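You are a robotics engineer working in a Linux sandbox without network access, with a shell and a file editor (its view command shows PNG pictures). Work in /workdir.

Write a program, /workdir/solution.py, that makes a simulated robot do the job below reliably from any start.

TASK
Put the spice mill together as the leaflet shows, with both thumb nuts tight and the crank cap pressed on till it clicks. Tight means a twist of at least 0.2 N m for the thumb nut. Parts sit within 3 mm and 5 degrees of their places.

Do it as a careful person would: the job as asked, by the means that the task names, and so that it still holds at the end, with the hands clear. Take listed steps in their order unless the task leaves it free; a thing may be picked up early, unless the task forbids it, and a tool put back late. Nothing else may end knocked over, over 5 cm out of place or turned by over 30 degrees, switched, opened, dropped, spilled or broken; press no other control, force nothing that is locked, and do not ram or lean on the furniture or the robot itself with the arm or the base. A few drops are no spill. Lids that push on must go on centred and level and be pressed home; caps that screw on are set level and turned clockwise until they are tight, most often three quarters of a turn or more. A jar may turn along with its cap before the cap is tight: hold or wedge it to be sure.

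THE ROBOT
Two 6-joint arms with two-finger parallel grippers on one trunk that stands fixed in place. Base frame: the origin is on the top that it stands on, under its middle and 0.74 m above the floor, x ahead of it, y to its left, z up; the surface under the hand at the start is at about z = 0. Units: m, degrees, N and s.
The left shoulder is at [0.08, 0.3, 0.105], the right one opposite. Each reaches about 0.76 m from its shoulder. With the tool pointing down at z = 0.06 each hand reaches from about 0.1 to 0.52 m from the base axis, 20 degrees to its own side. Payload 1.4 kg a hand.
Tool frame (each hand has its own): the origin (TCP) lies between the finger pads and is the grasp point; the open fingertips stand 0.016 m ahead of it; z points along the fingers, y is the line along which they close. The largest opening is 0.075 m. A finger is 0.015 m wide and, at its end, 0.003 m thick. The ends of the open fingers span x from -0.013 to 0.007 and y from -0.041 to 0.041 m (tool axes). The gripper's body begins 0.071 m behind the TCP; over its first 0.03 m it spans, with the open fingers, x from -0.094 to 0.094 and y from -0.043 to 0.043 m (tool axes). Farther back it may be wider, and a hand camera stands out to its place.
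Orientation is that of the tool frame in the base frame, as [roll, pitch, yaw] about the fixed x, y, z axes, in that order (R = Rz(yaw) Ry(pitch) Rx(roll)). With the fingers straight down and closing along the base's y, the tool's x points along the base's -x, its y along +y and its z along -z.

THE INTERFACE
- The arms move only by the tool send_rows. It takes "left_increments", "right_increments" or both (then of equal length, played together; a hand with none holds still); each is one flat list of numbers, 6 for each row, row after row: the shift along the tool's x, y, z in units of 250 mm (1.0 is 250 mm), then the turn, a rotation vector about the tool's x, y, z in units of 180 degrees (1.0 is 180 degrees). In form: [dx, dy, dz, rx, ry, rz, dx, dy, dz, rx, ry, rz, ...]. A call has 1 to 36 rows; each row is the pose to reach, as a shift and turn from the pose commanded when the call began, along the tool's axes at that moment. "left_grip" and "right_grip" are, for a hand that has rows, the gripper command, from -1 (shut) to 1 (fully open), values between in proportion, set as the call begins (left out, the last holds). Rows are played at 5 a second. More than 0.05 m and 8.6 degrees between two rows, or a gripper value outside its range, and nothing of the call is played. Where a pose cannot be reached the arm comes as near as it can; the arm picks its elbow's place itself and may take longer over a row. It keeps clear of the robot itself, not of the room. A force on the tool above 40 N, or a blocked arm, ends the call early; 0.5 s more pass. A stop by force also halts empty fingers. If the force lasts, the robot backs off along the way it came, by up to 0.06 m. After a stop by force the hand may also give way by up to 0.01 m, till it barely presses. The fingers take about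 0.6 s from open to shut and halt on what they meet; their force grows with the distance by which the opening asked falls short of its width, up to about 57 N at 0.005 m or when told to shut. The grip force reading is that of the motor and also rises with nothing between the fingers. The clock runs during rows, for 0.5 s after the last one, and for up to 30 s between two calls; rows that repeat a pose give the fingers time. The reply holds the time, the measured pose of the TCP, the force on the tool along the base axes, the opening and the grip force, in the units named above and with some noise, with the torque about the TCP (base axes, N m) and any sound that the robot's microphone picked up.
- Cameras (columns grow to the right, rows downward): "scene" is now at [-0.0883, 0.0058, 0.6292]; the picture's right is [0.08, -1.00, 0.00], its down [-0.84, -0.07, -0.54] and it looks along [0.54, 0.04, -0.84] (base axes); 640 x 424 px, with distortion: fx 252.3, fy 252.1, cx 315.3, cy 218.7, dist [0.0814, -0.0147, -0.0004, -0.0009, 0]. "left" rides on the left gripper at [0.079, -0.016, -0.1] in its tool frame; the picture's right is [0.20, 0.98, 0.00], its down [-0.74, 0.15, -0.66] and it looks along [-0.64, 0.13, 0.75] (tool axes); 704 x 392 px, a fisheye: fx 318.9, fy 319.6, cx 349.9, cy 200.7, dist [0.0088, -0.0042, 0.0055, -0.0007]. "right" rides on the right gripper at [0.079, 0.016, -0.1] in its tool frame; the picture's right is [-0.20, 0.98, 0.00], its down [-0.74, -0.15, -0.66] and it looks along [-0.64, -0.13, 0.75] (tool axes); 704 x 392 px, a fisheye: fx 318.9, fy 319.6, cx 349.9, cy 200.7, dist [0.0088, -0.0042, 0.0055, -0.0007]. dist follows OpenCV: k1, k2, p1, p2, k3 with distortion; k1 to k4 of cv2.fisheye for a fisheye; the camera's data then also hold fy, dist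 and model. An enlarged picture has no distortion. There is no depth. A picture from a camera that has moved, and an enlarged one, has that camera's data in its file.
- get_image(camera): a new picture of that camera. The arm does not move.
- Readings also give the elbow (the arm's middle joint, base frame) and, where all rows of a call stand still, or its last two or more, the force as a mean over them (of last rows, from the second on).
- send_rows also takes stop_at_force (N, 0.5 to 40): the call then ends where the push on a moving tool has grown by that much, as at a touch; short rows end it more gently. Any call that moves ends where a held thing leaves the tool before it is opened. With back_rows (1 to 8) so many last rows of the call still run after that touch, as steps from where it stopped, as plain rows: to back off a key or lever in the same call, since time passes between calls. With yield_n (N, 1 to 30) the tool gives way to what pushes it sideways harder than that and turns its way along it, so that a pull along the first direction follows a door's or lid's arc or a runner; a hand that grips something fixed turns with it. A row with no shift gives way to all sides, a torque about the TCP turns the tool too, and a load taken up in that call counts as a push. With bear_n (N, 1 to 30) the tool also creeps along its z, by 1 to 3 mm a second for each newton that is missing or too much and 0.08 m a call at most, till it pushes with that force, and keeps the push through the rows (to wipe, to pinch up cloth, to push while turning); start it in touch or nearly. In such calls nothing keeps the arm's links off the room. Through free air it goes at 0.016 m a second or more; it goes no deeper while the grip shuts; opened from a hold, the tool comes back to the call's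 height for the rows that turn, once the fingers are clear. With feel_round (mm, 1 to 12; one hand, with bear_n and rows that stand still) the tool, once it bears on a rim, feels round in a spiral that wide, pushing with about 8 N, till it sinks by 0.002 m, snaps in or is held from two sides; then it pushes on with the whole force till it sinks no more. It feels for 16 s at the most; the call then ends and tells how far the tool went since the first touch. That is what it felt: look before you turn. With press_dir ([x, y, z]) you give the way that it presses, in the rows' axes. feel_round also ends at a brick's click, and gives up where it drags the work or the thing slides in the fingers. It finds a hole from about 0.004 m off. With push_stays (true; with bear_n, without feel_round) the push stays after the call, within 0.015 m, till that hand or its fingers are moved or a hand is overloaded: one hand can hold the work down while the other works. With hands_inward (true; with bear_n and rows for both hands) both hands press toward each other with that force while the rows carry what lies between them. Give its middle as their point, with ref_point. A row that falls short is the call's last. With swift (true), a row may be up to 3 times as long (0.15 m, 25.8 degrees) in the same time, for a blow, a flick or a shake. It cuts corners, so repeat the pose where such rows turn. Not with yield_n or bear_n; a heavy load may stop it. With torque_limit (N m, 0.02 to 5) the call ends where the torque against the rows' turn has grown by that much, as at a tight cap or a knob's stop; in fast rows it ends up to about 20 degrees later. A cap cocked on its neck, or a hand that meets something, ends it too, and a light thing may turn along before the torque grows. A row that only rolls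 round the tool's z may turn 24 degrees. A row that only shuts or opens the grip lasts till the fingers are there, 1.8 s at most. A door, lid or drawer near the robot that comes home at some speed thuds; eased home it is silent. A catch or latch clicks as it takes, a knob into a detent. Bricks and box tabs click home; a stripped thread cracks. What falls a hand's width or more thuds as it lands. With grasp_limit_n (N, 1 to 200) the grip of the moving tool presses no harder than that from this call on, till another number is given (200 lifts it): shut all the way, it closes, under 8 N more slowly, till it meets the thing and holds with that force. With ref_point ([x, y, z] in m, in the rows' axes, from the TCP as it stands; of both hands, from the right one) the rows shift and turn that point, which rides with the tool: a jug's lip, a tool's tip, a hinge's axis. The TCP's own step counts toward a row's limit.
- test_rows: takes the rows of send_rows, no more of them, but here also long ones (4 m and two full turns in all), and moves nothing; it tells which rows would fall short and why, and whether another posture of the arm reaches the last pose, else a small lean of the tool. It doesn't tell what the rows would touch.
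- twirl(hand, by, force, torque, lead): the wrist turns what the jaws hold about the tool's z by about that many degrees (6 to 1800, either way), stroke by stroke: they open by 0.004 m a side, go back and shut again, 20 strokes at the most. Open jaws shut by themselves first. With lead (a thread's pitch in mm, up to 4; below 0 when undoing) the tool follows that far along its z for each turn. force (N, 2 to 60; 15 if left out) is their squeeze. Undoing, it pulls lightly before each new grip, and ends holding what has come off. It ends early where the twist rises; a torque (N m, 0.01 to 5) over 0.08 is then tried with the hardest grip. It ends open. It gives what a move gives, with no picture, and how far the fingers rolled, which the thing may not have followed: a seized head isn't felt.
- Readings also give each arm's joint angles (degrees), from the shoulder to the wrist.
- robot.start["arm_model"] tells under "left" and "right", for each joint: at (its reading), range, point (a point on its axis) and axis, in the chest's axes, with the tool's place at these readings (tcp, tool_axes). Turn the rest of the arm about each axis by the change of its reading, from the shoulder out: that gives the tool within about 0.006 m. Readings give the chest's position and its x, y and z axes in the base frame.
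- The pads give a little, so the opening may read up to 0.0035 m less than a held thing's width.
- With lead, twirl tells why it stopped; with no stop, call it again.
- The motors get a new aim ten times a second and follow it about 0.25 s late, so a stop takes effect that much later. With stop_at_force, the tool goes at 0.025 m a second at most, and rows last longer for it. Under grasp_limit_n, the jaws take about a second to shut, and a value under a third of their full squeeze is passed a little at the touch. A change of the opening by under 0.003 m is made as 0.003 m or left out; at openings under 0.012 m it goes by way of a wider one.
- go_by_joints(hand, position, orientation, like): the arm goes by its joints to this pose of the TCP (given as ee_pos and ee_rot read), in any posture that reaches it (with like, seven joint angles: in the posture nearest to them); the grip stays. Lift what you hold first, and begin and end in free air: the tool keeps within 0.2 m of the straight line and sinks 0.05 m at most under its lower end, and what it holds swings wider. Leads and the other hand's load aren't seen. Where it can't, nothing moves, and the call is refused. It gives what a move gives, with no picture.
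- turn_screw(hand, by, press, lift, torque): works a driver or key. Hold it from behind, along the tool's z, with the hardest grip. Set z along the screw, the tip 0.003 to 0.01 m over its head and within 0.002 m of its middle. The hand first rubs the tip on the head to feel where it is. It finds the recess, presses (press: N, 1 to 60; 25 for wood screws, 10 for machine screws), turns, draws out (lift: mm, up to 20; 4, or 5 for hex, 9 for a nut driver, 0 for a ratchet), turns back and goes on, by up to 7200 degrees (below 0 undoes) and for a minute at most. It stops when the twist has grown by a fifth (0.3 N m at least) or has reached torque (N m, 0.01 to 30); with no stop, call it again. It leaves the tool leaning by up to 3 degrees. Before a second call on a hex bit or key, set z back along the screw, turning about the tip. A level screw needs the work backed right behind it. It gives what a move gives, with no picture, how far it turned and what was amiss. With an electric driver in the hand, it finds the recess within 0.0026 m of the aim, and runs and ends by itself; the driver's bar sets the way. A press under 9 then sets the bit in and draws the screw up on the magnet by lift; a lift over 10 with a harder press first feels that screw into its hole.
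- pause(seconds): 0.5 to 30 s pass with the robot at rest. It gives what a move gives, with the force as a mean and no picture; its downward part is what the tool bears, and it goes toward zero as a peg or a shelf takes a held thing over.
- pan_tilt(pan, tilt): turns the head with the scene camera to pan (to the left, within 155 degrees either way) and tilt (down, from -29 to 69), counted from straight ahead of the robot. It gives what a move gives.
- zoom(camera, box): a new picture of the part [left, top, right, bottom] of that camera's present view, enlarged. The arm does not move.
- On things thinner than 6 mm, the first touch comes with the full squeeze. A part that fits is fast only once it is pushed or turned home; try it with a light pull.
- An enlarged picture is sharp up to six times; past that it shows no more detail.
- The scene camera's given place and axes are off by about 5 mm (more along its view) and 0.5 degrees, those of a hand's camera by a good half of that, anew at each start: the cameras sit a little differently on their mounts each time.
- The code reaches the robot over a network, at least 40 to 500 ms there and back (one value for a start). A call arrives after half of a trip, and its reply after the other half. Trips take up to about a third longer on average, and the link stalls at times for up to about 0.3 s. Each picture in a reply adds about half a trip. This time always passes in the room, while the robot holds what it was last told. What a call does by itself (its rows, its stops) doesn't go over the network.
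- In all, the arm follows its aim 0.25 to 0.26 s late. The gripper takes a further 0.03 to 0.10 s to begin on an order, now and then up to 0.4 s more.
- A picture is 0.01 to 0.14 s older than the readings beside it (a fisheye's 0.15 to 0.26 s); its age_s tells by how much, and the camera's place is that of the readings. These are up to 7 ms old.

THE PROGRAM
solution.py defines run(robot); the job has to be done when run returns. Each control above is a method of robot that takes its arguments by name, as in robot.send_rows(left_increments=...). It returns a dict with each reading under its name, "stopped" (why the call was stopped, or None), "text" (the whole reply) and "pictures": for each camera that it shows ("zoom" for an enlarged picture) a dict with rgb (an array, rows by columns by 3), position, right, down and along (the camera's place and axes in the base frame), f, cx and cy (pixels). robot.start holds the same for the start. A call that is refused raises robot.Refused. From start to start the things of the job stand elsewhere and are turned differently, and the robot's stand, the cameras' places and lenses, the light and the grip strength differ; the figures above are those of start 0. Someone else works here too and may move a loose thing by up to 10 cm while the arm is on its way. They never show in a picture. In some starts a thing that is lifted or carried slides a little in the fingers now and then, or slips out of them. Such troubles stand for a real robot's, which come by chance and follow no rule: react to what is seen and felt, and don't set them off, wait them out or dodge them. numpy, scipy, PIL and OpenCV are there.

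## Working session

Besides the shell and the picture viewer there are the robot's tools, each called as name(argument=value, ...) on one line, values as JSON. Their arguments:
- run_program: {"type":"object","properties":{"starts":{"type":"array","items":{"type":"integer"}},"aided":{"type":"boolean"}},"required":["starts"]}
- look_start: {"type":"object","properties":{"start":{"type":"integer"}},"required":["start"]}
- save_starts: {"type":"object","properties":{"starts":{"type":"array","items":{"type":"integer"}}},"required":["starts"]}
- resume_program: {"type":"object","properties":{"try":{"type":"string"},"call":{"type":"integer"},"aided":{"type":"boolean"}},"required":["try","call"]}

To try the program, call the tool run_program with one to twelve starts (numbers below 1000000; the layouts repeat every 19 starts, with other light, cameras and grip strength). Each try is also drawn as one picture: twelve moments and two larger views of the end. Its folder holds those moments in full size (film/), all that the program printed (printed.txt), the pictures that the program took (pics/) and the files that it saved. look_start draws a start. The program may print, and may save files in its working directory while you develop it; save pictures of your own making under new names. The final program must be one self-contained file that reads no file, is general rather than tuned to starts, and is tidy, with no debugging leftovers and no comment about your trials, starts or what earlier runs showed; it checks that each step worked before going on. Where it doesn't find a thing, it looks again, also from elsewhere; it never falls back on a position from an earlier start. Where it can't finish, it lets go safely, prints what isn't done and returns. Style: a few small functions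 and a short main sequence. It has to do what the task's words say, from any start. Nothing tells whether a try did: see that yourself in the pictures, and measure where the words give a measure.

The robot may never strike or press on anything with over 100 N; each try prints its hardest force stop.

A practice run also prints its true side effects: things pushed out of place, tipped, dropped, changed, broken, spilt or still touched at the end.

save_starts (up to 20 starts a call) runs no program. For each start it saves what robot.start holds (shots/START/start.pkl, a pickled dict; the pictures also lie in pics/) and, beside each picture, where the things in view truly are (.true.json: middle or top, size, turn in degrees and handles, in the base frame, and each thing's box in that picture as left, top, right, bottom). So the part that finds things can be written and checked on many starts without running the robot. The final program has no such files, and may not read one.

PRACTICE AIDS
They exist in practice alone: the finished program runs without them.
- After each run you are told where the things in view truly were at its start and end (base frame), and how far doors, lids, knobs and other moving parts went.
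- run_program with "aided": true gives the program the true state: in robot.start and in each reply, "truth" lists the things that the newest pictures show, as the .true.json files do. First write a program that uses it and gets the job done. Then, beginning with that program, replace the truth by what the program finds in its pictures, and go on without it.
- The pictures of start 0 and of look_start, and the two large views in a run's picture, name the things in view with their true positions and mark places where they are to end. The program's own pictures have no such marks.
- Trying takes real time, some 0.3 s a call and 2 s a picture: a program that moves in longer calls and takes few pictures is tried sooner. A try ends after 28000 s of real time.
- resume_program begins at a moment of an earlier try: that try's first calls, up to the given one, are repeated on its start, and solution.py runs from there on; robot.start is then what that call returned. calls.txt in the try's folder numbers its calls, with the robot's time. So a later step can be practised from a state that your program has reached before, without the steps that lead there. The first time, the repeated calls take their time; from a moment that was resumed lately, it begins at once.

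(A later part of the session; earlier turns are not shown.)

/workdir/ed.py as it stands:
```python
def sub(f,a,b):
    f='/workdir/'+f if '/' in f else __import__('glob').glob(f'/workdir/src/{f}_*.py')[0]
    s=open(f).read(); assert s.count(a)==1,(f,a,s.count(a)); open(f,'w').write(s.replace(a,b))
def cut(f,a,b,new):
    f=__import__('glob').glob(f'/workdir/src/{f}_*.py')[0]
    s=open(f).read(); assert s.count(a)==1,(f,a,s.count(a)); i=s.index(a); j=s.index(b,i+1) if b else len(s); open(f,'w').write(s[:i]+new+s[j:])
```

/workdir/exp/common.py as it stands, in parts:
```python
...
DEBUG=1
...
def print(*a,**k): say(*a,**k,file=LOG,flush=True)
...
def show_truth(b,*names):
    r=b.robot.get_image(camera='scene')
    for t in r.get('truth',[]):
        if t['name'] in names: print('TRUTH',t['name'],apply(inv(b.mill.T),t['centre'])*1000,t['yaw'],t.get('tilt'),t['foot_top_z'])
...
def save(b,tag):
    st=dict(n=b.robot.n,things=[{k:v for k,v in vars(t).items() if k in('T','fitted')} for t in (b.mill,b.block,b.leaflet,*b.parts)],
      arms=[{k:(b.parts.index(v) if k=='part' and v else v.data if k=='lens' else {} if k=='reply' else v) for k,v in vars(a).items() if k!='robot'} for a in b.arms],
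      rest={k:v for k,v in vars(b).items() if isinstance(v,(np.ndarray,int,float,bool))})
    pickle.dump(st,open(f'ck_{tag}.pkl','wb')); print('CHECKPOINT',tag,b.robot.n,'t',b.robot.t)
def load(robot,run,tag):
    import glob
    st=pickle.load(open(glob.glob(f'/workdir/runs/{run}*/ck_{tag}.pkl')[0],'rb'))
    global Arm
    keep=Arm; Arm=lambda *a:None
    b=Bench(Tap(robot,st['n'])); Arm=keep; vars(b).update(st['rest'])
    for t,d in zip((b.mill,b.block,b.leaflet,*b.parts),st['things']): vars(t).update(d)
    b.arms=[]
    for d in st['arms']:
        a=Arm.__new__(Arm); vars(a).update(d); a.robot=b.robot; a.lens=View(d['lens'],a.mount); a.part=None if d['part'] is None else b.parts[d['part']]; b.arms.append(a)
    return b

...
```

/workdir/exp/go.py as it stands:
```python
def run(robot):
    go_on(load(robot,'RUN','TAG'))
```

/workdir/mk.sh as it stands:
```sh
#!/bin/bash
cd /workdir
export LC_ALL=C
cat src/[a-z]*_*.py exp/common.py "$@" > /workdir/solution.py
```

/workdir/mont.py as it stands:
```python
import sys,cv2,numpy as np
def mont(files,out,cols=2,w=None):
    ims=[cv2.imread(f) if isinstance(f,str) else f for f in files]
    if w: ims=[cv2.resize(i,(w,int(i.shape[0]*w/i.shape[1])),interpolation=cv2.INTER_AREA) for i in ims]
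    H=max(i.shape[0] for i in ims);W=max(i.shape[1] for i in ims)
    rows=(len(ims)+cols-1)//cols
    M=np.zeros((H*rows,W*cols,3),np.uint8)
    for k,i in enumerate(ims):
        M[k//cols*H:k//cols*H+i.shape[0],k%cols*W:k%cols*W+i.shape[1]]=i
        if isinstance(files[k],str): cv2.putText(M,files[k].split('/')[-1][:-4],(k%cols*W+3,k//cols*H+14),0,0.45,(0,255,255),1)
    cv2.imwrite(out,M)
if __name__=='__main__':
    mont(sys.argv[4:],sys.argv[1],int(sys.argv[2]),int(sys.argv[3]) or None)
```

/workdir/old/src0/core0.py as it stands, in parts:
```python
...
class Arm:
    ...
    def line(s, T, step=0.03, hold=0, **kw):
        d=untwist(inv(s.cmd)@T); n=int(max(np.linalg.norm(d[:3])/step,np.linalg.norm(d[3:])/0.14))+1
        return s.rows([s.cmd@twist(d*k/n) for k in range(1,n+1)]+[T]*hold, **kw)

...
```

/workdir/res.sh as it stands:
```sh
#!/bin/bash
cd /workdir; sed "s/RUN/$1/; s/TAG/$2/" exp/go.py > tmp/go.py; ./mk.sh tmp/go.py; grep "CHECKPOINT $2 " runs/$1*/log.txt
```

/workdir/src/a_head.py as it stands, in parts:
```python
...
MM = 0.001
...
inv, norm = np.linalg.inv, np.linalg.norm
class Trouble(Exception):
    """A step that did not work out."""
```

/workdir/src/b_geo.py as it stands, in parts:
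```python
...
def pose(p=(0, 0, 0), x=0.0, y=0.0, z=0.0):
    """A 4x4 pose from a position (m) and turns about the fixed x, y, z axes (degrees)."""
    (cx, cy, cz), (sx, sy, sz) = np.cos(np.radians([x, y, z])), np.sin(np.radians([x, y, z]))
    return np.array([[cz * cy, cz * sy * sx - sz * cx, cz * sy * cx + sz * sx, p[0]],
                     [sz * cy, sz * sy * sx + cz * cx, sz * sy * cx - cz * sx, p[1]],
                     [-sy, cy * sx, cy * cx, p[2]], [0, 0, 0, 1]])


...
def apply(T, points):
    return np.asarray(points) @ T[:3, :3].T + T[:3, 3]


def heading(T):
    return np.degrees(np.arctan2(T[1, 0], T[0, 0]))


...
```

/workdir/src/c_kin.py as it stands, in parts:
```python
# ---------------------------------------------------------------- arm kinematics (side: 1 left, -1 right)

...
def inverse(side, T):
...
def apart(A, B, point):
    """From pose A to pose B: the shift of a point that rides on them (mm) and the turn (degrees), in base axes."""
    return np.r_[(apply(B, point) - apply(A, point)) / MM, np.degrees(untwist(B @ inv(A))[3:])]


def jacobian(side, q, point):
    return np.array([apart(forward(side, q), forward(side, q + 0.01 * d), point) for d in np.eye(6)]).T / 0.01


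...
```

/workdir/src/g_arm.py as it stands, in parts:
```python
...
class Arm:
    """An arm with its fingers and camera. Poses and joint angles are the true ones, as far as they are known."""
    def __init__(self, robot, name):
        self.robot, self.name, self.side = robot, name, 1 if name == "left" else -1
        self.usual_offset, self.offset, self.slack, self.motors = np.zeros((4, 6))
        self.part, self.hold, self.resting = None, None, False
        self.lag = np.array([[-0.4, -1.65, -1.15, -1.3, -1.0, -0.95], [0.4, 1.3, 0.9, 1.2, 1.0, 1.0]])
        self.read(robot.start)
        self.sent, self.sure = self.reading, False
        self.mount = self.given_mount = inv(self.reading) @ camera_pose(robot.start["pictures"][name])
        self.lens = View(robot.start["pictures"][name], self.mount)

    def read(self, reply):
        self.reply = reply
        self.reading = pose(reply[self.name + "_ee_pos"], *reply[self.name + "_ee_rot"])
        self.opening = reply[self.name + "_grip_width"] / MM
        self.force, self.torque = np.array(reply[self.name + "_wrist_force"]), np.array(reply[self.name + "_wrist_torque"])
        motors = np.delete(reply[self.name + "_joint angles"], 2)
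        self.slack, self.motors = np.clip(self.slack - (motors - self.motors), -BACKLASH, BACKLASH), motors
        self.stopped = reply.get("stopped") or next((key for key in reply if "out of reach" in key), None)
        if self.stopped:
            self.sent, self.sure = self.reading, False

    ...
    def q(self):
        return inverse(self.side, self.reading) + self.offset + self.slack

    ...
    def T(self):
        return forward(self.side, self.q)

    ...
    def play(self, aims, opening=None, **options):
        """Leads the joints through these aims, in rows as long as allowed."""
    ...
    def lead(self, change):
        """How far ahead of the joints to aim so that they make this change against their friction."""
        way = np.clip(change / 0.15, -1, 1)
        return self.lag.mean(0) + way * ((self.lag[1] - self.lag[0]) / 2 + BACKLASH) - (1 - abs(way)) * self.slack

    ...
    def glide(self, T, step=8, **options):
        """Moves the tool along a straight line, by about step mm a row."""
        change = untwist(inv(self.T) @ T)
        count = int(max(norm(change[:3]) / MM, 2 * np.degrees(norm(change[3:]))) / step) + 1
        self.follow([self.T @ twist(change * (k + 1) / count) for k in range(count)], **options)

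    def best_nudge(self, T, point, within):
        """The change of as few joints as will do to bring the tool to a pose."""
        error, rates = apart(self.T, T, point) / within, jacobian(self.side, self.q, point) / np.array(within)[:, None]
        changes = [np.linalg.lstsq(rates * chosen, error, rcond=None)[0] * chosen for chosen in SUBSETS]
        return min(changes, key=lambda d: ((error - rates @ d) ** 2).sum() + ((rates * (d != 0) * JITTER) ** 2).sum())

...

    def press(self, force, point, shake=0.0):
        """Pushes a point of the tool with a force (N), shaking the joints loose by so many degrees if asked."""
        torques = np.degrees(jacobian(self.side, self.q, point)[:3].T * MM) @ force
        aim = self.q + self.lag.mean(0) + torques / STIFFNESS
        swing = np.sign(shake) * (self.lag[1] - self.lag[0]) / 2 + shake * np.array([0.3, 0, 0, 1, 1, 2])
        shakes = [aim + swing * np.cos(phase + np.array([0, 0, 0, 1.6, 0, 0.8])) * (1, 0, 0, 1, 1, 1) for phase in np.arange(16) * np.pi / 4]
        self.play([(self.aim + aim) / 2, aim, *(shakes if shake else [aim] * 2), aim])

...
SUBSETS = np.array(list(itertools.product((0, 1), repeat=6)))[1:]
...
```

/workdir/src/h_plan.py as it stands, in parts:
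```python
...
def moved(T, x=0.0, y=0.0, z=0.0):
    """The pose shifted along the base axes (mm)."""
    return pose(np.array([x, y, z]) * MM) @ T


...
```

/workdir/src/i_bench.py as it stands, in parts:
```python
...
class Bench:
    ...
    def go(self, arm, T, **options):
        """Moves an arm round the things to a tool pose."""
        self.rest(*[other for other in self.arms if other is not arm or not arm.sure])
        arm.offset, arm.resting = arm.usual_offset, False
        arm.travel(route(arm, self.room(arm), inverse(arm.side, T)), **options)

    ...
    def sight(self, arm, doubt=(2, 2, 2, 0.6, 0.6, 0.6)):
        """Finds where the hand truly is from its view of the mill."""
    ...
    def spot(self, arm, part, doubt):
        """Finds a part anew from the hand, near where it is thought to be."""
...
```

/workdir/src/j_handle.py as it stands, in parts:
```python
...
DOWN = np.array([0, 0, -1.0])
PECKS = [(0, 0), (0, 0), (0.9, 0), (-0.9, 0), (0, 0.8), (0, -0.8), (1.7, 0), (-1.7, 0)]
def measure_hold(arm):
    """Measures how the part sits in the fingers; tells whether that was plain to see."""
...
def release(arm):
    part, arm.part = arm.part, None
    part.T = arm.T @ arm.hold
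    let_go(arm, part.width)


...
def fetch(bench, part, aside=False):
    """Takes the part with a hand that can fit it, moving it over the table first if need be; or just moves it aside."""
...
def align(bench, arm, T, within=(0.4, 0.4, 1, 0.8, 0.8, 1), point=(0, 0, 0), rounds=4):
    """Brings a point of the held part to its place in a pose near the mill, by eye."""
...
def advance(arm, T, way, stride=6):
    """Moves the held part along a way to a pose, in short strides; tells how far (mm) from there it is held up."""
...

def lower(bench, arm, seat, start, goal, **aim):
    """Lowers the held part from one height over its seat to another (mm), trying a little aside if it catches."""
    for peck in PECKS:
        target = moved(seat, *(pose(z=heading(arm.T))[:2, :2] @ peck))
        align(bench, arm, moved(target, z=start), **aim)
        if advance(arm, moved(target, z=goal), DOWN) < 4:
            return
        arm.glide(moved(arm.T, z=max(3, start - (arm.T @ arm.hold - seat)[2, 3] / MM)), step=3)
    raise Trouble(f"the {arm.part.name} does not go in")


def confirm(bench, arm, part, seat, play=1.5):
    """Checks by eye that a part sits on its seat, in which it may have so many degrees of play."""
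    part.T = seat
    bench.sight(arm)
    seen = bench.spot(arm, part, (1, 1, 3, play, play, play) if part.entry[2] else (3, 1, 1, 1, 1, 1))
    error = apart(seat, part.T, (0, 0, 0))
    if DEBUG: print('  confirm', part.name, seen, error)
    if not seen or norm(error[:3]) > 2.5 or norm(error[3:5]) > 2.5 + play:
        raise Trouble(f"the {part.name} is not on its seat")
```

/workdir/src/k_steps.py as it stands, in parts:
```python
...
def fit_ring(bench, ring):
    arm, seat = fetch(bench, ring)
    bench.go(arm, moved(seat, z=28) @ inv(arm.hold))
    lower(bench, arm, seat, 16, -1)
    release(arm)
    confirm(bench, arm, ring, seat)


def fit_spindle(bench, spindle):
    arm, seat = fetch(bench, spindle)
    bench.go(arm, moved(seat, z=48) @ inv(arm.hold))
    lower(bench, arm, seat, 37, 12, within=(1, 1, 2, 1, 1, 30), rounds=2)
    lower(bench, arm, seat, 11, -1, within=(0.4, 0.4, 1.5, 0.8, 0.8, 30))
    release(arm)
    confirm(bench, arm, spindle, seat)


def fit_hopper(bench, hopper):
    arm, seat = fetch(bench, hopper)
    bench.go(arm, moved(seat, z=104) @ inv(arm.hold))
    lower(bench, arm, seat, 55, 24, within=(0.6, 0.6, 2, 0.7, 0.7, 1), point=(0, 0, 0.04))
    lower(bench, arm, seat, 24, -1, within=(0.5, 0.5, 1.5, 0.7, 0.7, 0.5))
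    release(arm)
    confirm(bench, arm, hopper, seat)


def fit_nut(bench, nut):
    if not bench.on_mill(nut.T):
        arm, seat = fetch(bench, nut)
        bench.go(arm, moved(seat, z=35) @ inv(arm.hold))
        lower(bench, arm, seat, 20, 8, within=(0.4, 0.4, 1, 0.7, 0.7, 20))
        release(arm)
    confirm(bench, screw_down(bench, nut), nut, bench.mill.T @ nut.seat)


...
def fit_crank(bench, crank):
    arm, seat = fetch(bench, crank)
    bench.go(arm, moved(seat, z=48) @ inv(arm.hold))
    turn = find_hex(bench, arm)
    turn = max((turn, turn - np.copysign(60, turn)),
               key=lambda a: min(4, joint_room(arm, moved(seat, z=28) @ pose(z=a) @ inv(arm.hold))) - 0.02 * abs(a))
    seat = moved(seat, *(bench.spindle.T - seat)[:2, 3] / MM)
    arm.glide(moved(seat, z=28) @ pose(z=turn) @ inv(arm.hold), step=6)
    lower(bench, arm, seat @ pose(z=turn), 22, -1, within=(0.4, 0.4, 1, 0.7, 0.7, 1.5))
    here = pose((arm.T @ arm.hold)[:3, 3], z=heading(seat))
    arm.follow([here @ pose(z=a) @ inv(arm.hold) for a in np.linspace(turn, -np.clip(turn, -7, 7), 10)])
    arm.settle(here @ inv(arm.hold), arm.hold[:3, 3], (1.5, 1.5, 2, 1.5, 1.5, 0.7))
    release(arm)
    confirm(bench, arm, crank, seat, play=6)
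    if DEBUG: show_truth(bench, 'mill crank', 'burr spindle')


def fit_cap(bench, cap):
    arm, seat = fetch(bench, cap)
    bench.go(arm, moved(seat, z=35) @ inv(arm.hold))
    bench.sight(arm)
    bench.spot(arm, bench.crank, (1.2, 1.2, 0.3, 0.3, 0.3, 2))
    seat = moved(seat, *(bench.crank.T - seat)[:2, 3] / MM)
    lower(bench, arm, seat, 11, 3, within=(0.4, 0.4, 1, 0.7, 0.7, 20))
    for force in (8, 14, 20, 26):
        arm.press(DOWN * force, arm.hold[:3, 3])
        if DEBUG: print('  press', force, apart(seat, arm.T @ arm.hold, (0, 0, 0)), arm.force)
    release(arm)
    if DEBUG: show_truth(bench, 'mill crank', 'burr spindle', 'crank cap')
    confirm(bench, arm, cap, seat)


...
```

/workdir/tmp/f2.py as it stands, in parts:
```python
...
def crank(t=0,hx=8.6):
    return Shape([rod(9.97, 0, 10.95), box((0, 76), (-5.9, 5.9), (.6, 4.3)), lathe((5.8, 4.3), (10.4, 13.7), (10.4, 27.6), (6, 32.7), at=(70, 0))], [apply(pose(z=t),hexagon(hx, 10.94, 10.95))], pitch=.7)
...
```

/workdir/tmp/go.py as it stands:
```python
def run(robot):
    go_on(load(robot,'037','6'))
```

```bash
cd /workdir; cut -c1-200 runs/038_start3/log.txt | head -120; ls runs/038_start3
```

```text
  check block shown 1.00 share 0.77
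  check crank cap shown 0.99 share 0.97
plan crank cap 3.6 left 24 60 
  spot crank cap 0.86 [-1.02  1.57  2.69 -0.34  0.29 -0.04] #1
  spot crank cap 0.83 [ 0.98 -0.11 -1.25 -1.07  0.31  0.23] #2
  hold crank cap 16.5 52.2N 0.90 [-0.41 -0.51  0.39 -0.67  0.66  0.36] #3
  sight 0.90 [-1.99 -3.18 -0.25  0.38 -0.26 -0.18] #4
  spot crank 0.89 [-0.19  0.31  0.12 -0.14 -0.04  0.03] #5
  hold crank cap 16.5 52.3N 0.91 [-0.08 -0.01  0.02 -0.03  0.33  0.09] #6
  sight 0.91 [-1.89 -3.2  -0.35  0.38 -0.25 -0.18] #7
  align [ -1.32   3.62 -24.41  -0.58   0.5   -0.43]
  sight 0.86 [-1.06 -2.66 -0.24  0.64 -0.5   0.36] #8
  align [-0.78 -2.69  0.1  -0.53 -0.07 -4.58]
  sight 0.85 [ 0.11 -1.99 -0.39  0.59  0.11  0.06] #9
  align [-1.5  -0.55 -0.69 -0.27 -0.24  0.82]
  sight 0.90 [ 0.86 -1.51 -0.44  0.67 -0.02  0.22] #10
  align [-1.64 -0.22 -1.39 -0.6   0.33  4.5 ]
   advance 2.6 [ 1.83 -0.17  8.12 -0.84 -0.55  0.12] [ 3.9 -3.   4.8]
   shake [ 1.66  0.51  7.47 -0.71 -0.41  0.12] [-0.1 -1.1  3.1]
   advance 1.5 [ 0.5  -0.71  7.29 -0.8  -0.45  0.21] [ 0.4 -0.9  5.3]
   shake [-0.23 -0.04  6.92 -0.58 -0.27  0.22] [-0.6  0.7  6.6]
  hold crank cap 16.5 52.6N 0.91 [-0.08  0.01 -0.01  0.1   0.47 -0.02] #11
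  sight 0.86 [ 0.39 -1.46 -0.1   0.52 -0.04  0.44] #12
  align [-1.79  0.47 -5.62  0.76  0.06 -0.47]
  sight 0.90 [ 0.72 -1.55 -0.31  0.71 -0.03  0.18] #13
  align [-0.65  0.05 -0.71 -0.11  0.03  3.15]
  sight 0.90 [ 0.61 -1.75 -0.4   0.68  0.01  0.13] #14
  align [-0.77  0.28 -1.23  0.12 -0.07  2.62]
  sight 0.89 [ 0.93 -1.62 -0.14  0.75 -0.08  0.27] #15
  align [-0.22 -0.62  0.39 -0.05 -0.32  2.03]
   advance 2.3 [ 1.78  1.09  8.35 -0.58 -0.42  0.09] [ 3.3 -3.6  4.7]
   shake [ 1.07  1.57  7.68 -0.44 -0.14  0.14] [-0.1  0.7  1.9]
   advance 1.7 [ 0.32 -1.14  7.65 -0.65 -0.35  0.14] [ 2.  -1.6  7.1]
   shake [-0.1   0.13  7.05 -0.37 -0.06  0.34] [ 2.3 -2.6  9.5]
  hold crank cap 16.5 51.9N 0.91 [-0.04  0.01  0.    0.07  0.21 -0.01] #16
  sight 0.86 [ 0.71 -1.42 -0.1   0.63 -0.01  0.36] #17
  align [-2.63 -0.37 -5.17  0.57 -0.07 -0.5 ]
  sight 0.89 [ 0.16 -1.97 -0.4   0.61  0.08  0.06] #18
  align [ 0.39  0.77 -0.88  0.14 -0.22  2.05]
  sight 0.91 [-0.   -2.15 -0.52  0.66  0.08  0.05] #19
  align [-0.47  0.64 -1.58 -0.08  0.16  3.02]
  sight 0.90 [ 0.33 -2.02 -0.51  0.75 -0.02  0.1 ] #20
  align [-0.41 -0.11 -0.66 -0.3  -0.06  2.02]
   advance 2.7 [-1.15  1.3   1.18  0.14  0.37  0.17] [ 3.6 -4.3  3.7]
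  press 8 [-2.64  2.86  2.26  0.5   0.72  0.19] [ 0.9 -1.4  5.8]
   NOTE 722 send_rows heard: snap {'heard': 'snap'}
  press 14 [-3.35  3.49  0.27  0.84  0.94  0.13] [-0.6 -1.  11.4]
  press 20 [-4.08  4.59 -0.87  1.32  1.18  0.21] [-1.1  1.3 16.3]
  press 26 [-3.94  5.47 -6.84  2.14  1.77  0.23] [-2.  1. 21.]
TRUTH burr spindle [-10.68   2.12 107.  ] -154.0 1 [0.052, 0.162]
TRUTH mill crank [-12.96 -34.86 157.  ] -94.0 2 [0.139, 0.176]
TRUTH crank cap [-10.69   1.12 163.  ] 29.0 1 [0.153, 0.172]
  sight 0.93 [ 0.41 -2.64 -0.68  0.66  0.18  0.1 ] #21
  spot crank cap 0.87 [-3.29  1.92  3.9  -1.64 -1.42 -0.1 ] #22
  confirm crank cap True [-3.29  1.92  3.9  -1.64 -1.42 -0.1 ]
Fitting the crank cap: the crank cap is not on its seat.
  check block shown 1.00 share 0.77
plan crank cap 6.1 right 24 150 
  spot crank cap 0.85 [ 0.21 -8.94  1.41  2.25  0.87 -1.34] #23
  spot crank cap 0.87 [-1.06  0.47 -0.52  0.74  0.51  0.04] #24
  hold crank cap 16.5 51.9N 0.81 [-0.92  0.8   0.69  0.43  0.04 -0.3 ] #25
   NOTE 744 send_rows heard: pop {'heard': 'pop'}
  sight 0.89 [-1.67  5.16 -0.59 -0.8  -0.11  0.44] #26
  spot crank 0.82 [ 0.78  0.79 -0.05 -0.04  0.25 -1.94] #27
  hold crank cap 16.5 52.2N 0.79 [-0.35  0.31  1.12  1.48 -0.42 -0.73] #28
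  sight 0.90 [-1.66  5.24 -0.58 -0.82 -0.12  0.44] #29
  align [ -1.41  -4.83 -17.4    1.57   1.38   0.26]
  sight 0.93 [-0.86  2.33 -0.1  -0.38 -0.09 -0.17] #30
  align [-1.69  3.23 -0.79 -0.93  0.22  0.45]
  sight 0.93 [-0.97  2.36 -0.17 -0.32 -0.08 -0.09] #31
  align [-0.76  0.53 -0.86 -0.75  0.84 -0.99]
  sight 0.92 [-1.29  2.79  0.19 -0.22 -0.11 -0.05] #32
  align [-0.59  0.15 -0.87 -0.88  0.66 -0.6 ]
   advance 5.1 [ 2.89  3.13  9.17  1.08 -1.27  0.29] [-2.1 -2.2 -0.3]
   shake [ 3.18  3.68  6.21  1.01 -1.07  0.09] [0.3 0.7 0.5]
   advance 0.2 [ 1.46  1.27  0.76  0.46 -0.36 -0.07] [-3.1 -2.  -1. ]
  press 8 [ 4.28  4.93  2.92  0.37 -0.16 -0.15] [0.2 0.5 7.5]
  press 14 [ 4.21  4.82  1.88  0.16 -0.08  0.01] [ 0.6  0.6 13.4]
  press 20 [  8.17   8.76 -11.53  -0.25   0.36  -0.03] [ 1.7  3.8 13. ]
  press 26 [  9.44  10.96 -32.78  -1.78   2.08   0.13] [ 2.7  2.3 19.4]
TRUTH burr spindle [-10.68   2.12 107.  ] -153.0 1 [0.052, 0.162]
TRUTH mill crank [-12.97 -35.86 155.  ] -93.0 6 [0.134, 0.177]
TRUTH crank cap [-14.57  17.15 106.  ] -42.0 31 [0.094, 0.119]
  sight 0.85 [-0.12  3.2  -1.22 -0.83 -0.04 -0.4 ] #33
  spot crank cap 0.32 [ 1.79 -2.04 -1.37  1.09  0.74  0.59] #34
  confirm crank cap False [ 0.  0.  0. -0. -0. -0.]
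Fitting the crank cap: the crank cap is not on its seat.
calls.txt
d001_spot.jpg
d002_spot.jpg
d003_hold.jpg
d004_sight.jpg
d005_spot.jpg
d006_hold.jpg
d007_sight.jpg
d008_sight.jpg
d009_sight.jpg
d010_sight.jpg
d011_hold.jpg
d012_sight.jpg
d013_sight.jpg
d014_sight.jpg
d015_sight.jpg
d016_hold.jpg
d017_sight.jpg
d018_sight.jpg
d019_sight.jpg
d020_sight.jpg
d021_sight.jpg
d022_spot.jpg
d023_spot.jpg
d024_spot.jpg
d025_hold.jpg
d026_sight.jpg
d027_spot.jpg
d028_hold.jpg
d029_sight.jpg
d030_sight.jpg
d031_sight.jpg
d032_sight.jpg
d033_sight.jpg
d034_spot.jpg
film
film.png
lag.txt
log.txt
pics
printed.txt
solution.py
```

```bash
cd /workdir; tail -22 runs/038_start3/lag.txt | python3 -c "
import sys,numpy as np
np.set_printoptions(precision=2,suppress=True,linewidth=200)
for l in sys.stdin:
    w=l.split(); v=np.array(w[3:],float)
    print(w[0][:6],w[1],'moved',v[6:12]-v[:6],'lag',v[12:18]-v[6:12],'F',v[18:], 'q',v[6:12].round())
"; tail -30 runs/038_start3/calls.txt | cut -c1-150; cat runs/038_start3/printed.txt | tail
```

```text
settle -1 moved [-0.1  0.   0.1  0.   0.   0.9] lag [ 0.12 -0.3   0.31 -0.34  0.14  0.6 ] F [1.2 1.5 2.5] q [44. 12. 78. 66. 87.  0.]
settle -1 moved [ 0.   0.  -0.1  0.1  0.  -1.3] lag [ 0.23  1.47  0.    1.02  0.24 -1.65] F [-0.9  0.6  3.3] q [44. 12. 78. 66. 87. -1.]
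settle -1 moved [-0.1  0.   0.1 -0.1  0.   0.5] lag [ 0.33 -0.02 -0.17  0.02  0.29  0.35] F [1.6 1.3 2.6] q [44. 12. 78. 66. 87. -1.]
settle -1 moved [ 0.2  0.1 -0.1  0.1  0.1 -0.1] lag [ 0.05  1.55 -0.04  1.21  0.1  -0.42] F [-0.6 -1.3  1.5] q [44. 12. 78. 66. 87. -1.]
settle -1 moved [ 0.  -0.1  0.  -0.1 -0.1  0.9] lag [ 0.23 -0.04 -0.03 -0.01  0.39  0.26] F [ 0.3 -0.9 -0.8] q [44. 12. 78. 66. 87.  0.]
settle -1 moved [ 0.1  0.1 -0.1  0.1  0.  -0.6] lag [ 0.14  1.65  0.13  1.3   0.21 -1.86] F [-3.7 -3.7  0. ] q [44. 12. 78. 66. 87. -1.]
settle -1 moved [-0.2 -0.1  0.1 -0.1 -0.1  0.6] lag [ 0.25 -0.18  0.33 -0.26  0.24  0.36] F [0.9 0.7 1.8] q [44. 12. 78. 66. 87.  0.]
settle -1 moved [ 0.1  0.1 -0.1  0.1  0.1 -1.7] lag [ 0.14  1.42  0.11  1.06  0.15 -1.76] F [-1.5  0.   1.3] q [44. 12. 78. 66. 87. -2.]
settle -1 moved [-0.1  0.   0.   0.  -0.1  0.4] lag [0.28 1.59 0.08 1.23 0.31 0.5 ] F [-0.6 -0.3  2.6] q [44. 12. 78. 66. 87. -1.]
settle -1 moved [ 0.1 -0.1  0.1  0.   0.  -0.6] lag [ 0.15  0.04 -0.09  1.42  0.26 -1.6 ] F [-0.8  0.8  1.2] q [44. 12. 78. 66. 87. -2.]
settle -1 moved [-0.1  0.2 -0.1  0.   0.   0.2] lag [0.33 1.68 0.01 1.6  0.21 0.57] F [-0.5 -0.7  3.2] q [44. 12. 78. 66. 87. -2.]
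settle -1 moved [ 2.8 -0.3  0.3 -0.4 11.5 24.9] lag [ 0.54  0.25 -0.32  0.32  1.55  0.8 ] F [-0.6 -1.9 -1.5] q [47. 12. 78. 66. 98. 23.]
follow -1 moved [ -2.7   0.3  -0.2  -0.4 -10.9 -23.6] lag [-0.19  1.94 -1.04  2.13 -0.96 -1.44] F [-2.1 -2.2 -0.3] q [44. 12. 78. 66. 87. -0.]
press -1 moved [-0.1  0.2  0.5 -0.5 -0.1  0.5] lag [ 0.42  0.87  0.47  1.96  0.58 -0.97] F [0.3 0.7 0.5] q [44. 13. 79. 65. 87.  0.]
follow -1 moved [ 0.1  1.2 -0.5  0.2  0.1  0.1] lag [ 0.14  1.54 -1.1   1.53  0.28 -0.25] F [-3.1 -2.  -1. ] q [44. 14. 78. 65. 87.  0.]
press -1 moved [ 0.   0.   0.1  0.1  0.1 -0.2] lag [ 0.27  2.13  1.69  2.95  0.51 -0.55] F [0.2 0.5 7.5] q [44. 14. 78. 65. 87.  0.]
press -1 moved [0.1 0.2 0.  0.  0.1 0. ] lag [ 0.17  3.67  3.02  5.26  0.61 -0.51] F [ 0.6  0.6 13.4] q [44. 14. 78. 65. 87.  0.]
press -1 moved [ 0.   1.5  1.  -1.8 -0.2 -0.1] lag [ 0.2   3.95  3.35  9.27  1.06 -0.62] F [ 1.7  3.8 13. ] q [44. 16. 79. 64. 87. -0.]
press -1 moved [ 0.1  2.4  1.2 -1.4 -0.3  0.2] lag [ 0.1   4.68  4.62 10.53  1.6  -0.84] F [ 2.7  2.3 19.4] q [44. 18. 80. 62. 87.  0.]
let_go -1 moved [ 0.2 -0.3 -0.4 -0.7 -0.5  0.3] lag [ 0.07  0.29  0.37  0.71  0.8  -0.87] F [-0.3 -0.3  2.9] q [44. 18. 80. 62. 86.  0.]
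grip -1 moved [ 0.   0.   0.  -0.1  0.   0. ] lag [ 0.07  0.29  0.37  0.81  0.8  -0.87] F [ 0.5 -0.2  0.9] q [44. 18. 80. 61. 86.  0.]
follow -1 moved [-0.3 -1.2 -5.3  7.1 -0.2 -0.1] lag [-0.05 -2.07 -0.71  0.97  0.28 -1.11] F [ 0.6 -0.6 -2.7] q [44. 16. 75. 68. 86.  0.]
760 1526.3 s send_rows
761 1527.8 s send_rows
762 1529.2 s send_rows
763 1529.6 s zoom
764 1532.0 s send_rows
765 1533.5 s send_rows
766 1535.0 s send_rows
767 1536.5 s send_rows
768 1537.9 s send_rows
769 1539.4 s send_rows
770 1539.8 s zoom
771 1542.1 s send_rows
772 1543.6 s send_rows
773 1545.1 s send_rows
774 1546.6 s send_rows
775 1548.0 s send_rows
776 1550.0 s send_rows
777 1554.6 s send_rows
778 1559.3 s send_rows
779 1561.2 s send_rows
780 1563.0 s send_rows
781 1564.9 s send_rows
782 1566.8 s send_rows
783 1568.8 s send_rows
784 1570.5 s send_rows
785 1572.0 s send_rows
786 1574.5 s send_rows
787 1574.8 s get_image
788 1575.3 s zoom
789 1576.8 s zoom
  File "solution.py", line 1482, in run
    go_on(load(robot,'037','6'))
    ~~~~~^^^^^^^^^^^^^^^^^^^^^^^
  File "solution.py", line 1407, in go_on
    install(bench, part, step)
    ~~~~~~~^^^^^^^^^^^^^^^^^^^
  File "solution.py", line 1387, in install
    raise Trouble(f"the {part.name} could not be fitted")
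<run_path>.Trouble: the crank cap could not be fitted
```

```bash
cd /workdir; cat > exp/feel.py <<'EOF'
def run(robot):
    bench=load(robot,'037','6'); cap=bench.cap
    arm, seat = fetch(bench, cap)
    bench.go(arm, moved(seat, z=35) @ inv(arm.hold))
    bench.sight(arm)
    bench.spot(arm, bench.crank, (1.2, 1.2, 0.3, 0.3, 0.3, 2))
    seat = moved(seat, *(bench.crank.T - seat)[:2, 3] / MM)
    align(bench, arm, moved(seat, z=12), within=(0.7,0.7,1.5,1,1,5), rounds=2)
    bench.sight(arm)
    print('before', apart(seat, arm.T@arm.hold,(0,0,0)))
    save(bench,'f')
    feel(bench,arm,seat)
def feel(bench,arm,seat):
    r=bench.robot.send_rows(**{arm.name+'_increments':[0]*18}, bear_n=16, feel_round=4, press_dir=(arm.reading[:3,:3].T@DOWN).tolist())
    print(r['text']); arm.read(r)
    print('after', apart(seat, arm.T@arm.hold,(0,0,0)), arm.force)
    show_truth(bench, 'mill crank', 'burr spindle', 'crank cap')
    measure_hold(arm); bench.sight(arm)
    print('after', apart(seat, arm.T@arm.hold,(0,0,0)), arm.force)
EOF
./mk.sh exp/feel.py
```

```text
(no output)
```

resume_program(try="037_start3", call=616, aided=true)

```text
start 3: the program ran to its end; ended at 1330 s after 22 calls; force stops 0; side effects: mill crank is still touched; mill cap is still touched; picture: runs/039_start3/film.png
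truly, at the start (base frame, m): mill drawer middle [0.306, 0.155, 0.02], turned -95.0 degrees; ring burr middle [0.147, 0.193, 0.013], turned -107.0 degrees; burr spindle middle [0.334, 0.295, 0.063], turned -103.0 degrees; brass hopper middle [0.427, -0.169, 0.032], turned 39.0 degrees; mill crank middle [0.198, -0.121, 0.016], turned -44.0 degrees; thumb nut middle [0.211, 0.078, 0.009], turned 63.0 degrees; thumb nut middle [0.42, -0.364, 0.009], turned -179.0 degrees; crank cap middle [0.255, 0.261, 0.009], turned 131.0 degrees; spindle block middle [0.334, 0.295, 0.008], turned -103.0 degrees; leaflet middle [0.578, 0.182, 0.133], turned -97.0 degrees
truly, at the end (base frame, m): mill drawer middle [0.29, -0.02, 0.029], turned -90.0 degrees; ring burr middle [0.325, -0.021, 0.073], turned -90.0 degrees; burr spindle middle [0.324, -0.02, 0.107], turned 171.0 degrees; brass hopper middle [0.324, -0.02, 0.106], turned 135.0 degrees; mill crank middle [0.3, -0.049, 0.156], turned -129.0 degrees; thumb nut middle [0.274, 0.031, 0.086], turned -31.0 degrees; thumb nut middle [0.376, -0.071, 0.086], turned -136.0 degrees; leaflet middle [0.578, 0.182, 0.133], turned -97.0 degrees; spindle block middle [0.333, 0.295, 0.008], turned -103.0 degrees
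```

```bash
cd /workdir; cut -c1-400 runs/039_start3/log.txt | head -120; tail -5 runs/039_start3/calls.txt
```

```text
plan crank cap 3.6 left 24 60 
  spot crank cap 0.88 [ 0.18  0.76  2.62 -0.57  0.21  0.28] #1
  spot crank cap 0.86 [-0.1   0.5  -1.24 -1.1   0.46  0.22] #2
  hold crank cap 16.5 51.9N 0.91 [-1.25 -0.55  0.53 -0.82  0.58  0.4 ] #3
  sight 0.94 [-2.44 -3.93 -0.27  0.62 -0.38 -0.04] #4
  spot crank 0.88 [-0.4  -0.21 -0.02  0.04 -0.09  0.14] #5
  hold crank cap 16.5 52.0N 0.90 [-0.07 -0.03  0.06 -0.1   0.21  0.08] #6
  sight 0.95 [-2.41 -4.03 -0.31  0.65 -0.37 -0.03] #7
  align [ -3.02   5.12 -24.91  -0.79   0.67  -0.84]
  sight 0.85 [ 0.55 -1.79 -0.45  0.71  0.01  0.21] #8
  align [-2.21 -2.89  1.23  0.05 -0.83 -1.43]
  sight 0.86 [ 0.3  -1.51 -0.63  0.74  0.01  0.11] #9
before [ 0.59  0.37 11.1   0.22  0.14 -0.7 ]
CHECKPOINT f 634 t 1318.4
   STOP 635 stopped in row 3 (left hand): it sank and bears again, or is held from two sides; the commanded pose is now the measured one
   NOTE 635 send_rows the left tool went since the first touch: [0.0145, -0.0162, -0.0402] {'the left tool went since the first touch': [0.0145, -0.0162, -0.0402]}
time: 1327.5
left_ee_pos: [0.3397, -0.0287, 0.1407]
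left_ee_rot: [-178.7, 31.6, 134.9]
left_wrist_force: [0.7, -1.5, 0.4]
left_mean force: [2.17, -1.85, 8.0]
left_wrist_torque: [0.06, 0.05, 0.05]
left_grip_width: 0.0165
left_grasp_force: 52.0
left_joint angles: [49.6, 15.7, 0.0, 86.0, 46.8, 91.1, 3.9]
left_elbow: [0.119, 0.23, 0.359]
right_ee_pos: [0.3185, -0.2761, 0.4186]
right_ee_rot: [179.9, 69.3, -174.4]
right_wrist_force: [-1.6, 0.5, 0.3]
right_mean force: [0.07, -0.03, 0.04]
right_wrist_torque: [-0.01, 0.01, 0.0]
right_grip_width: 0.0397
right_grasp_force: 0.2
right_joint angles: [4.8, -26.7, 0.0, 76.5, 60.9, 89.2, -0.3]
right_elbow: [-0.0381, -0.3079, 0.341]
left joints allow a turn about the tool's z of: [120.0, -110.0]
the left tool went since the first touch: [0.0145, -0.0162, -0.0402]
chest position: [0.0, -0.0001, 0.1051]
chest axes: [[1.0, 0.0, 0.0], [0.0, 1.0, 0.0], [0.0, 0.0, 1.0]]
head pan, tilt: [-0.1, 57.9]
stopped in row 3 (left hand): it sank and bears again, or is held from two sides; the commanded pose is now the measured one
after [ 18.31 -21.2  -28.21  -5.96  -5.46  -0.96] [ 0.7 -1.5  0.4]
TRUTH burr spindle [-10.68   2.12 107.  ] 171.0 1 [0.052, 0.162]
TRUTH mill crank [-34.9  -26.69 156.  ] -129.0 6 [0.134, 0.177]
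TRUTH crank cap [  8.16 -19.02 133.  ] 26.0 14 [0.121, 0.144]
  hold crank cap 16.5 52.0N 0.30 [ 0.13  1.36  0.01 -0.42 -0.98  0.03] #10
  sight 0.92 [-0.89 -0.73 -0.4   0.97 -0.45  0.09] #11
after [ 17.42 -20.07 -28.    -5.68  -5.91  -1.08] [ 0.7 -1.5  0.4]
634 1318.8 s zoom
635 1327.5 s send_rows
636 1327.8 s get_image
637 1328.4 s zoom
638 1329.4 s zoom
```

```bash
cd /workdir; rm -f tmp/a.png; python3 mont.py tmp/a.png 3 520 runs/038_start3/d0{10,11,16,20,31,32}_*.jpg; ls runs/038_start3/film
```

```text
00_523s.png
01_584s.png
02_686s.png
03_762s.png
04_846s.png
05_940s.png
06_1105s.png
07_1226s.png
08_1288s.png
09_1429s.png
10_1561s.png
11_1577s.png
```

View /workdir/tmp/a.png

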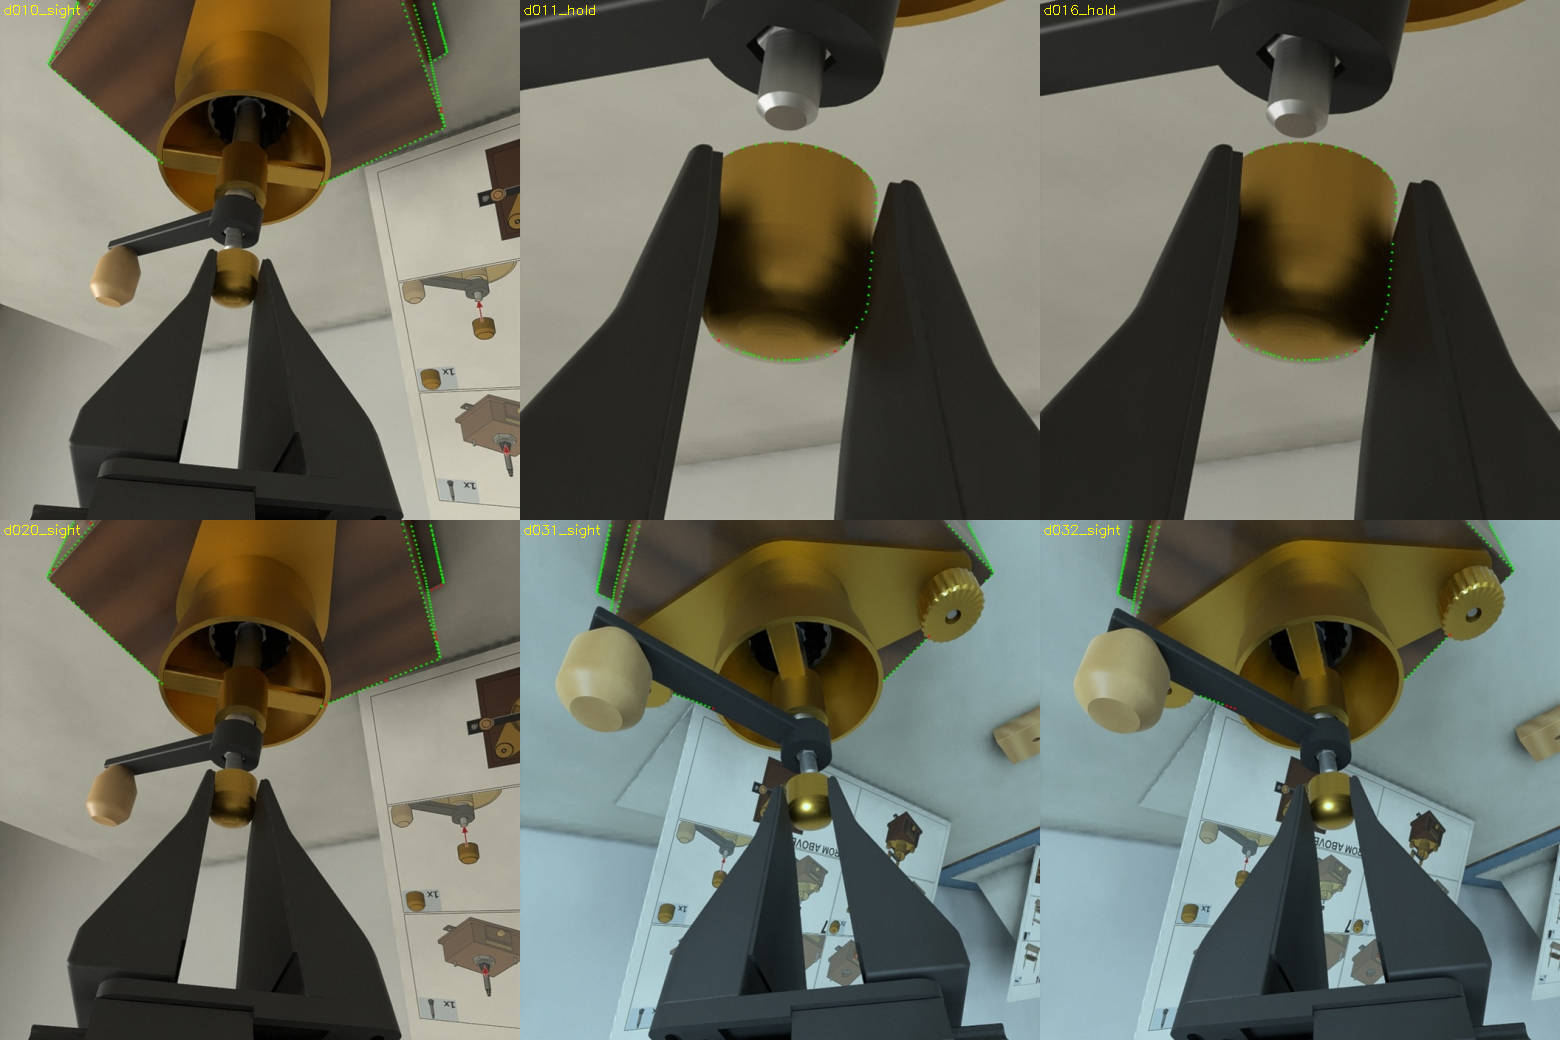

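```bash
cd /workdir; cp -r src old/src_039; cat > tmp/e.py <<'EOF'
from ed import *
sub('g','''self.part, self.hold, self.resting = None, None, False''','''self.part, self.hold, self.resting, self.sounds = None, None, False, ""''')
sub('g','''        self.reply = reply
''','''        if DEBUG: self.reply = reply
        self.sounds += reply.get("heard") or ""
''')
sub('g','''        changes = [np.linalg.lstsq(rates * chosen, error, rcond=None)[0] * chosen for chosen in SUBSETS]
''','''        changes = [np.linalg.solve(used.T @ used + 0.1 * np.eye(6), used.T @ error) for used in rates * SUBSETS[:, None]]
''')
sub('g','''    def press(self''','''    def dip(self, depth, point):
        """Lowers a point of the tool (mm) by the shoulder alone, which keeps it to a known line."""
        way = np.sign(depth) * np.eye(6)[1]
        goal = self.q[1] - depth / jacobian(self.side, self.q, point)[2, 1]
        for extra in (0, 0.3, 0.6, 0.9):
            change = (goal - self.q[1]) * abs(way)
            if change @ way < 0.15:
                break
            aim = self.q + change + self.lead(way) + extra * way
            self.play([(self.aim + aim) / 2, aim, aim])

    def press(self''')
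cut('j','def lower(','def confirm(','''def height(arm, seat):
    return (arm.T @ arm.hold - seat)[2, 3] / MM


def lower(bench, arm, seat, touch, goal, within=(0.5, 0.5, 1, 0.8, 0.8, 3), point=(0, 0, 0)):
    """Lowers the held part past the height (mm over its seat) where it can catch, trying a little aside if it does."""
    at = apply(arm.hold, point)
    if arm.part.turns == 24:
        seat = pose(seat[:3, 3], z=heading(arm.T @ arm.hold))
    for peck in PECKS:
        target = moved(seat, *(pose(z=heading(arm.T))[:2, :2] @ peck))
        slant = jacobian(arm.side, inverse(arm.side, moved(target, z=touch) @ inv(arm.hold)), at)[:3, 1]
        align(bench, arm, moved(target, *(3 * slant / slant[2] + (0, 0, touch))), within, point)
        arm.dip(height(arm, seat) - touch + 4, at)
        if DEBUG: print('   dip', peck, apart(moved(target, z=touch), arm.T @ arm.hold, point), arm.force)
        if height(arm, seat) > touch - 2.5:
            arm.press(DOWN * 3, at, shake=0.5)
            if DEBUG: print('   dip shake', apart(moved(target, z=touch), arm.T @ arm.hold, point), arm.force)
        if height(arm, seat) < touch - 2.5 and advance(arm, moved(target, z=goal), DOWN) < 4:
            return
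        if height(arm, seat) < touch - 5:
            arm.glide(moved(target, z=touch) @ inv(arm.hold), step=3)
        arm.dip(height(arm, seat) - touch - 3, at)
    raise Trouble(f"the {arm.part.name} does not go in")


''')
sub('k','lower(bench, arm, seat, 16, -1)','lower(bench, arm, seat, 13, -1, within=(0.5, 0.5, 1, 0.8, 0.8, 1))')
sub('k','''    lower(bench, arm, seat, 37, 12, within=(1, 1, 2, 1, 1, 30), rounds=2)
    lower(bench, arm, seat, 11, -1, within=(0.4, 0.4, 1.5, 0.8, 0.8, 30))
''','''    align(bench, arm, moved(seat, z=37), (1, 1, 2, 1, 1, 3), rounds=2)
    advance(arm, moved(seat, z=12), DOWN, 9)
    lower(bench, arm, seat, 8.4, -1)
''')
sub('k','''    lower(bench, arm, seat, 55, 24, within=(0.6, 0.6, 2, 0.7, 0.7, 1), point=(0, 0, 0.04))
    lower(bench, arm, seat, 24, -1, within=(0.5, 0.5, 1.5, 0.7, 0.7, 0.5))
''','''    lower(bench, arm, seat, 41, 24, within=(0.8, 0.8, 2, 0.7, 0.7, 1), point=(0, 0, 0.04))
    lower(bench, arm, seat, 20.5, -1, within=(0.5, 0.5, 1.5, 0.7, 0.7, 0.5))
''')
sub('k','lower(bench, arm, seat, 20, 8, within=(0.4, 0.4, 1, 0.7, 0.7, 20))','lower(bench, arm, seat, 16.9, 8)')
sub('k','lower(bench, arm, seat @ pose(z=turn), 22, -1, within=(0.4, 0.4, 1, 0.7, 0.7, 1.5))','lower(bench, arm, seat @ pose(z=turn), 19.7, -1, within=(0.5, 0.5, 1, 0.8, 0.8, 1.5))')
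cut('k','    lower(bench, arm, seat, 11, 3','# ------','''    arm.sounds = ""
    lower(bench, arm, seat, 8.6, 5)
    for force in range(8, 25, 3):
        if "snap" in arm.sounds or norm(apart(seat, arm.T @ arm.hold, (0, 0, 0))[:2]) > 6 or height(arm, seat) < -2.5:
            break
        arm.press(DOWN * force, arm.hold[:3, 3])
        if DEBUG: print('  press', force, apart(seat, arm.T @ arm.hold, (0, 0, 0)), arm.force)
    if "snap" not in arm.sounds:
        raise Trouble("the cap does not click")
    release(arm)
    if DEBUG: show_truth(bench, 'mill crank', 'burr spindle', 'crank cap')


''')
sub('exp/common.py',"a=Arm.__new__(Arm); vars(a).update(d);","a=Arm.__new__(Arm); a.sounds=''; vars(a).update(d);")
EOF
python3 tmp/e.py; ./res.sh 037 6
```

```text
CHECKPOINT 6 616 t 1281.2
```

resume_program(try="037_start3", call=616, aided=true)

```text
start 3: the program crashed; ended at 1933 s after 398 calls; force stops 0; side effects: mill cap is still touched; picture: runs/040_start3/film.png
truly, at the start (base frame, m): mill drawer middle [0.306, 0.155, 0.02], turned -95.0 degrees; ring burr middle [0.147, 0.193, 0.013], turned -107.0 degrees; burr spindle middle [0.334, 0.295, 0.063], turned -103.0 degrees; brass hopper middle [0.427, -0.169, 0.032], turned 39.0 degrees; mill crank middle [0.198, -0.121, 0.016], turned -44.0 degrees; thumb nut middle [0.211, 0.078, 0.009], turned 63.0 degrees; thumb nut middle [0.42, -0.364, 0.009], turned -179.0 degrees; crank cap middle [0.255, 0.261, 0.009], turned 131.0 degrees; spindle block middle [0.334, 0.295, 0.008], turned -103.0 degrees; leaflet middle [0.578, 0.182, 0.133], turned -97.0 degrees
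truly, at the end (base frame, m): mill drawer middle [0.29, -0.02, 0.029], turned -90.0 degrees; ring burr middle [0.325, -0.021, 0.073], turned -90.0 degrees; burr spindle middle [0.324, -0.02, 0.107], turned -151.0 degrees; brass hopper middle [0.324, -0.02, 0.106], turned 135.0 degrees; mill crank middle [0.323, -0.057, 0.155], turned -91.0 degrees; thumb nut middle [0.274, 0.031, 0.086], turned -31.0 degrees; thumb nut middle [0.376, -0.071, 0.086], turned -136.0 degrees; crank cap middle [0.329, -0.017, 0.171], turned -107.0 degrees; leaflet middle [0.578, 0.182, 0.133], turned -97.0 degrees; spindle block middle [0.333, 0.295, 0.008], turned -103.0 degrees
807 crank cap the crank cap does not go in
1014 crank cap the crank cap does not go in
Traceback (most recent call last):
  File "solution.py", line 1514, in run
    go_on(load(robot,'037','6'))
    ~~~~~^^^^^^^^^^^^^^^^^^^^^^^
  File "solution.py", line 1439, in go_on
    install(bench, part, step)
    ~~~~~~~^^^^^^^^^^^^^^^^^^^
  File "solution.py", line 1419, in install
    raise Trouble(f"the {part.name} could not be fitted")
<run_path>.Trouble: the crank cap could not be fitted
```

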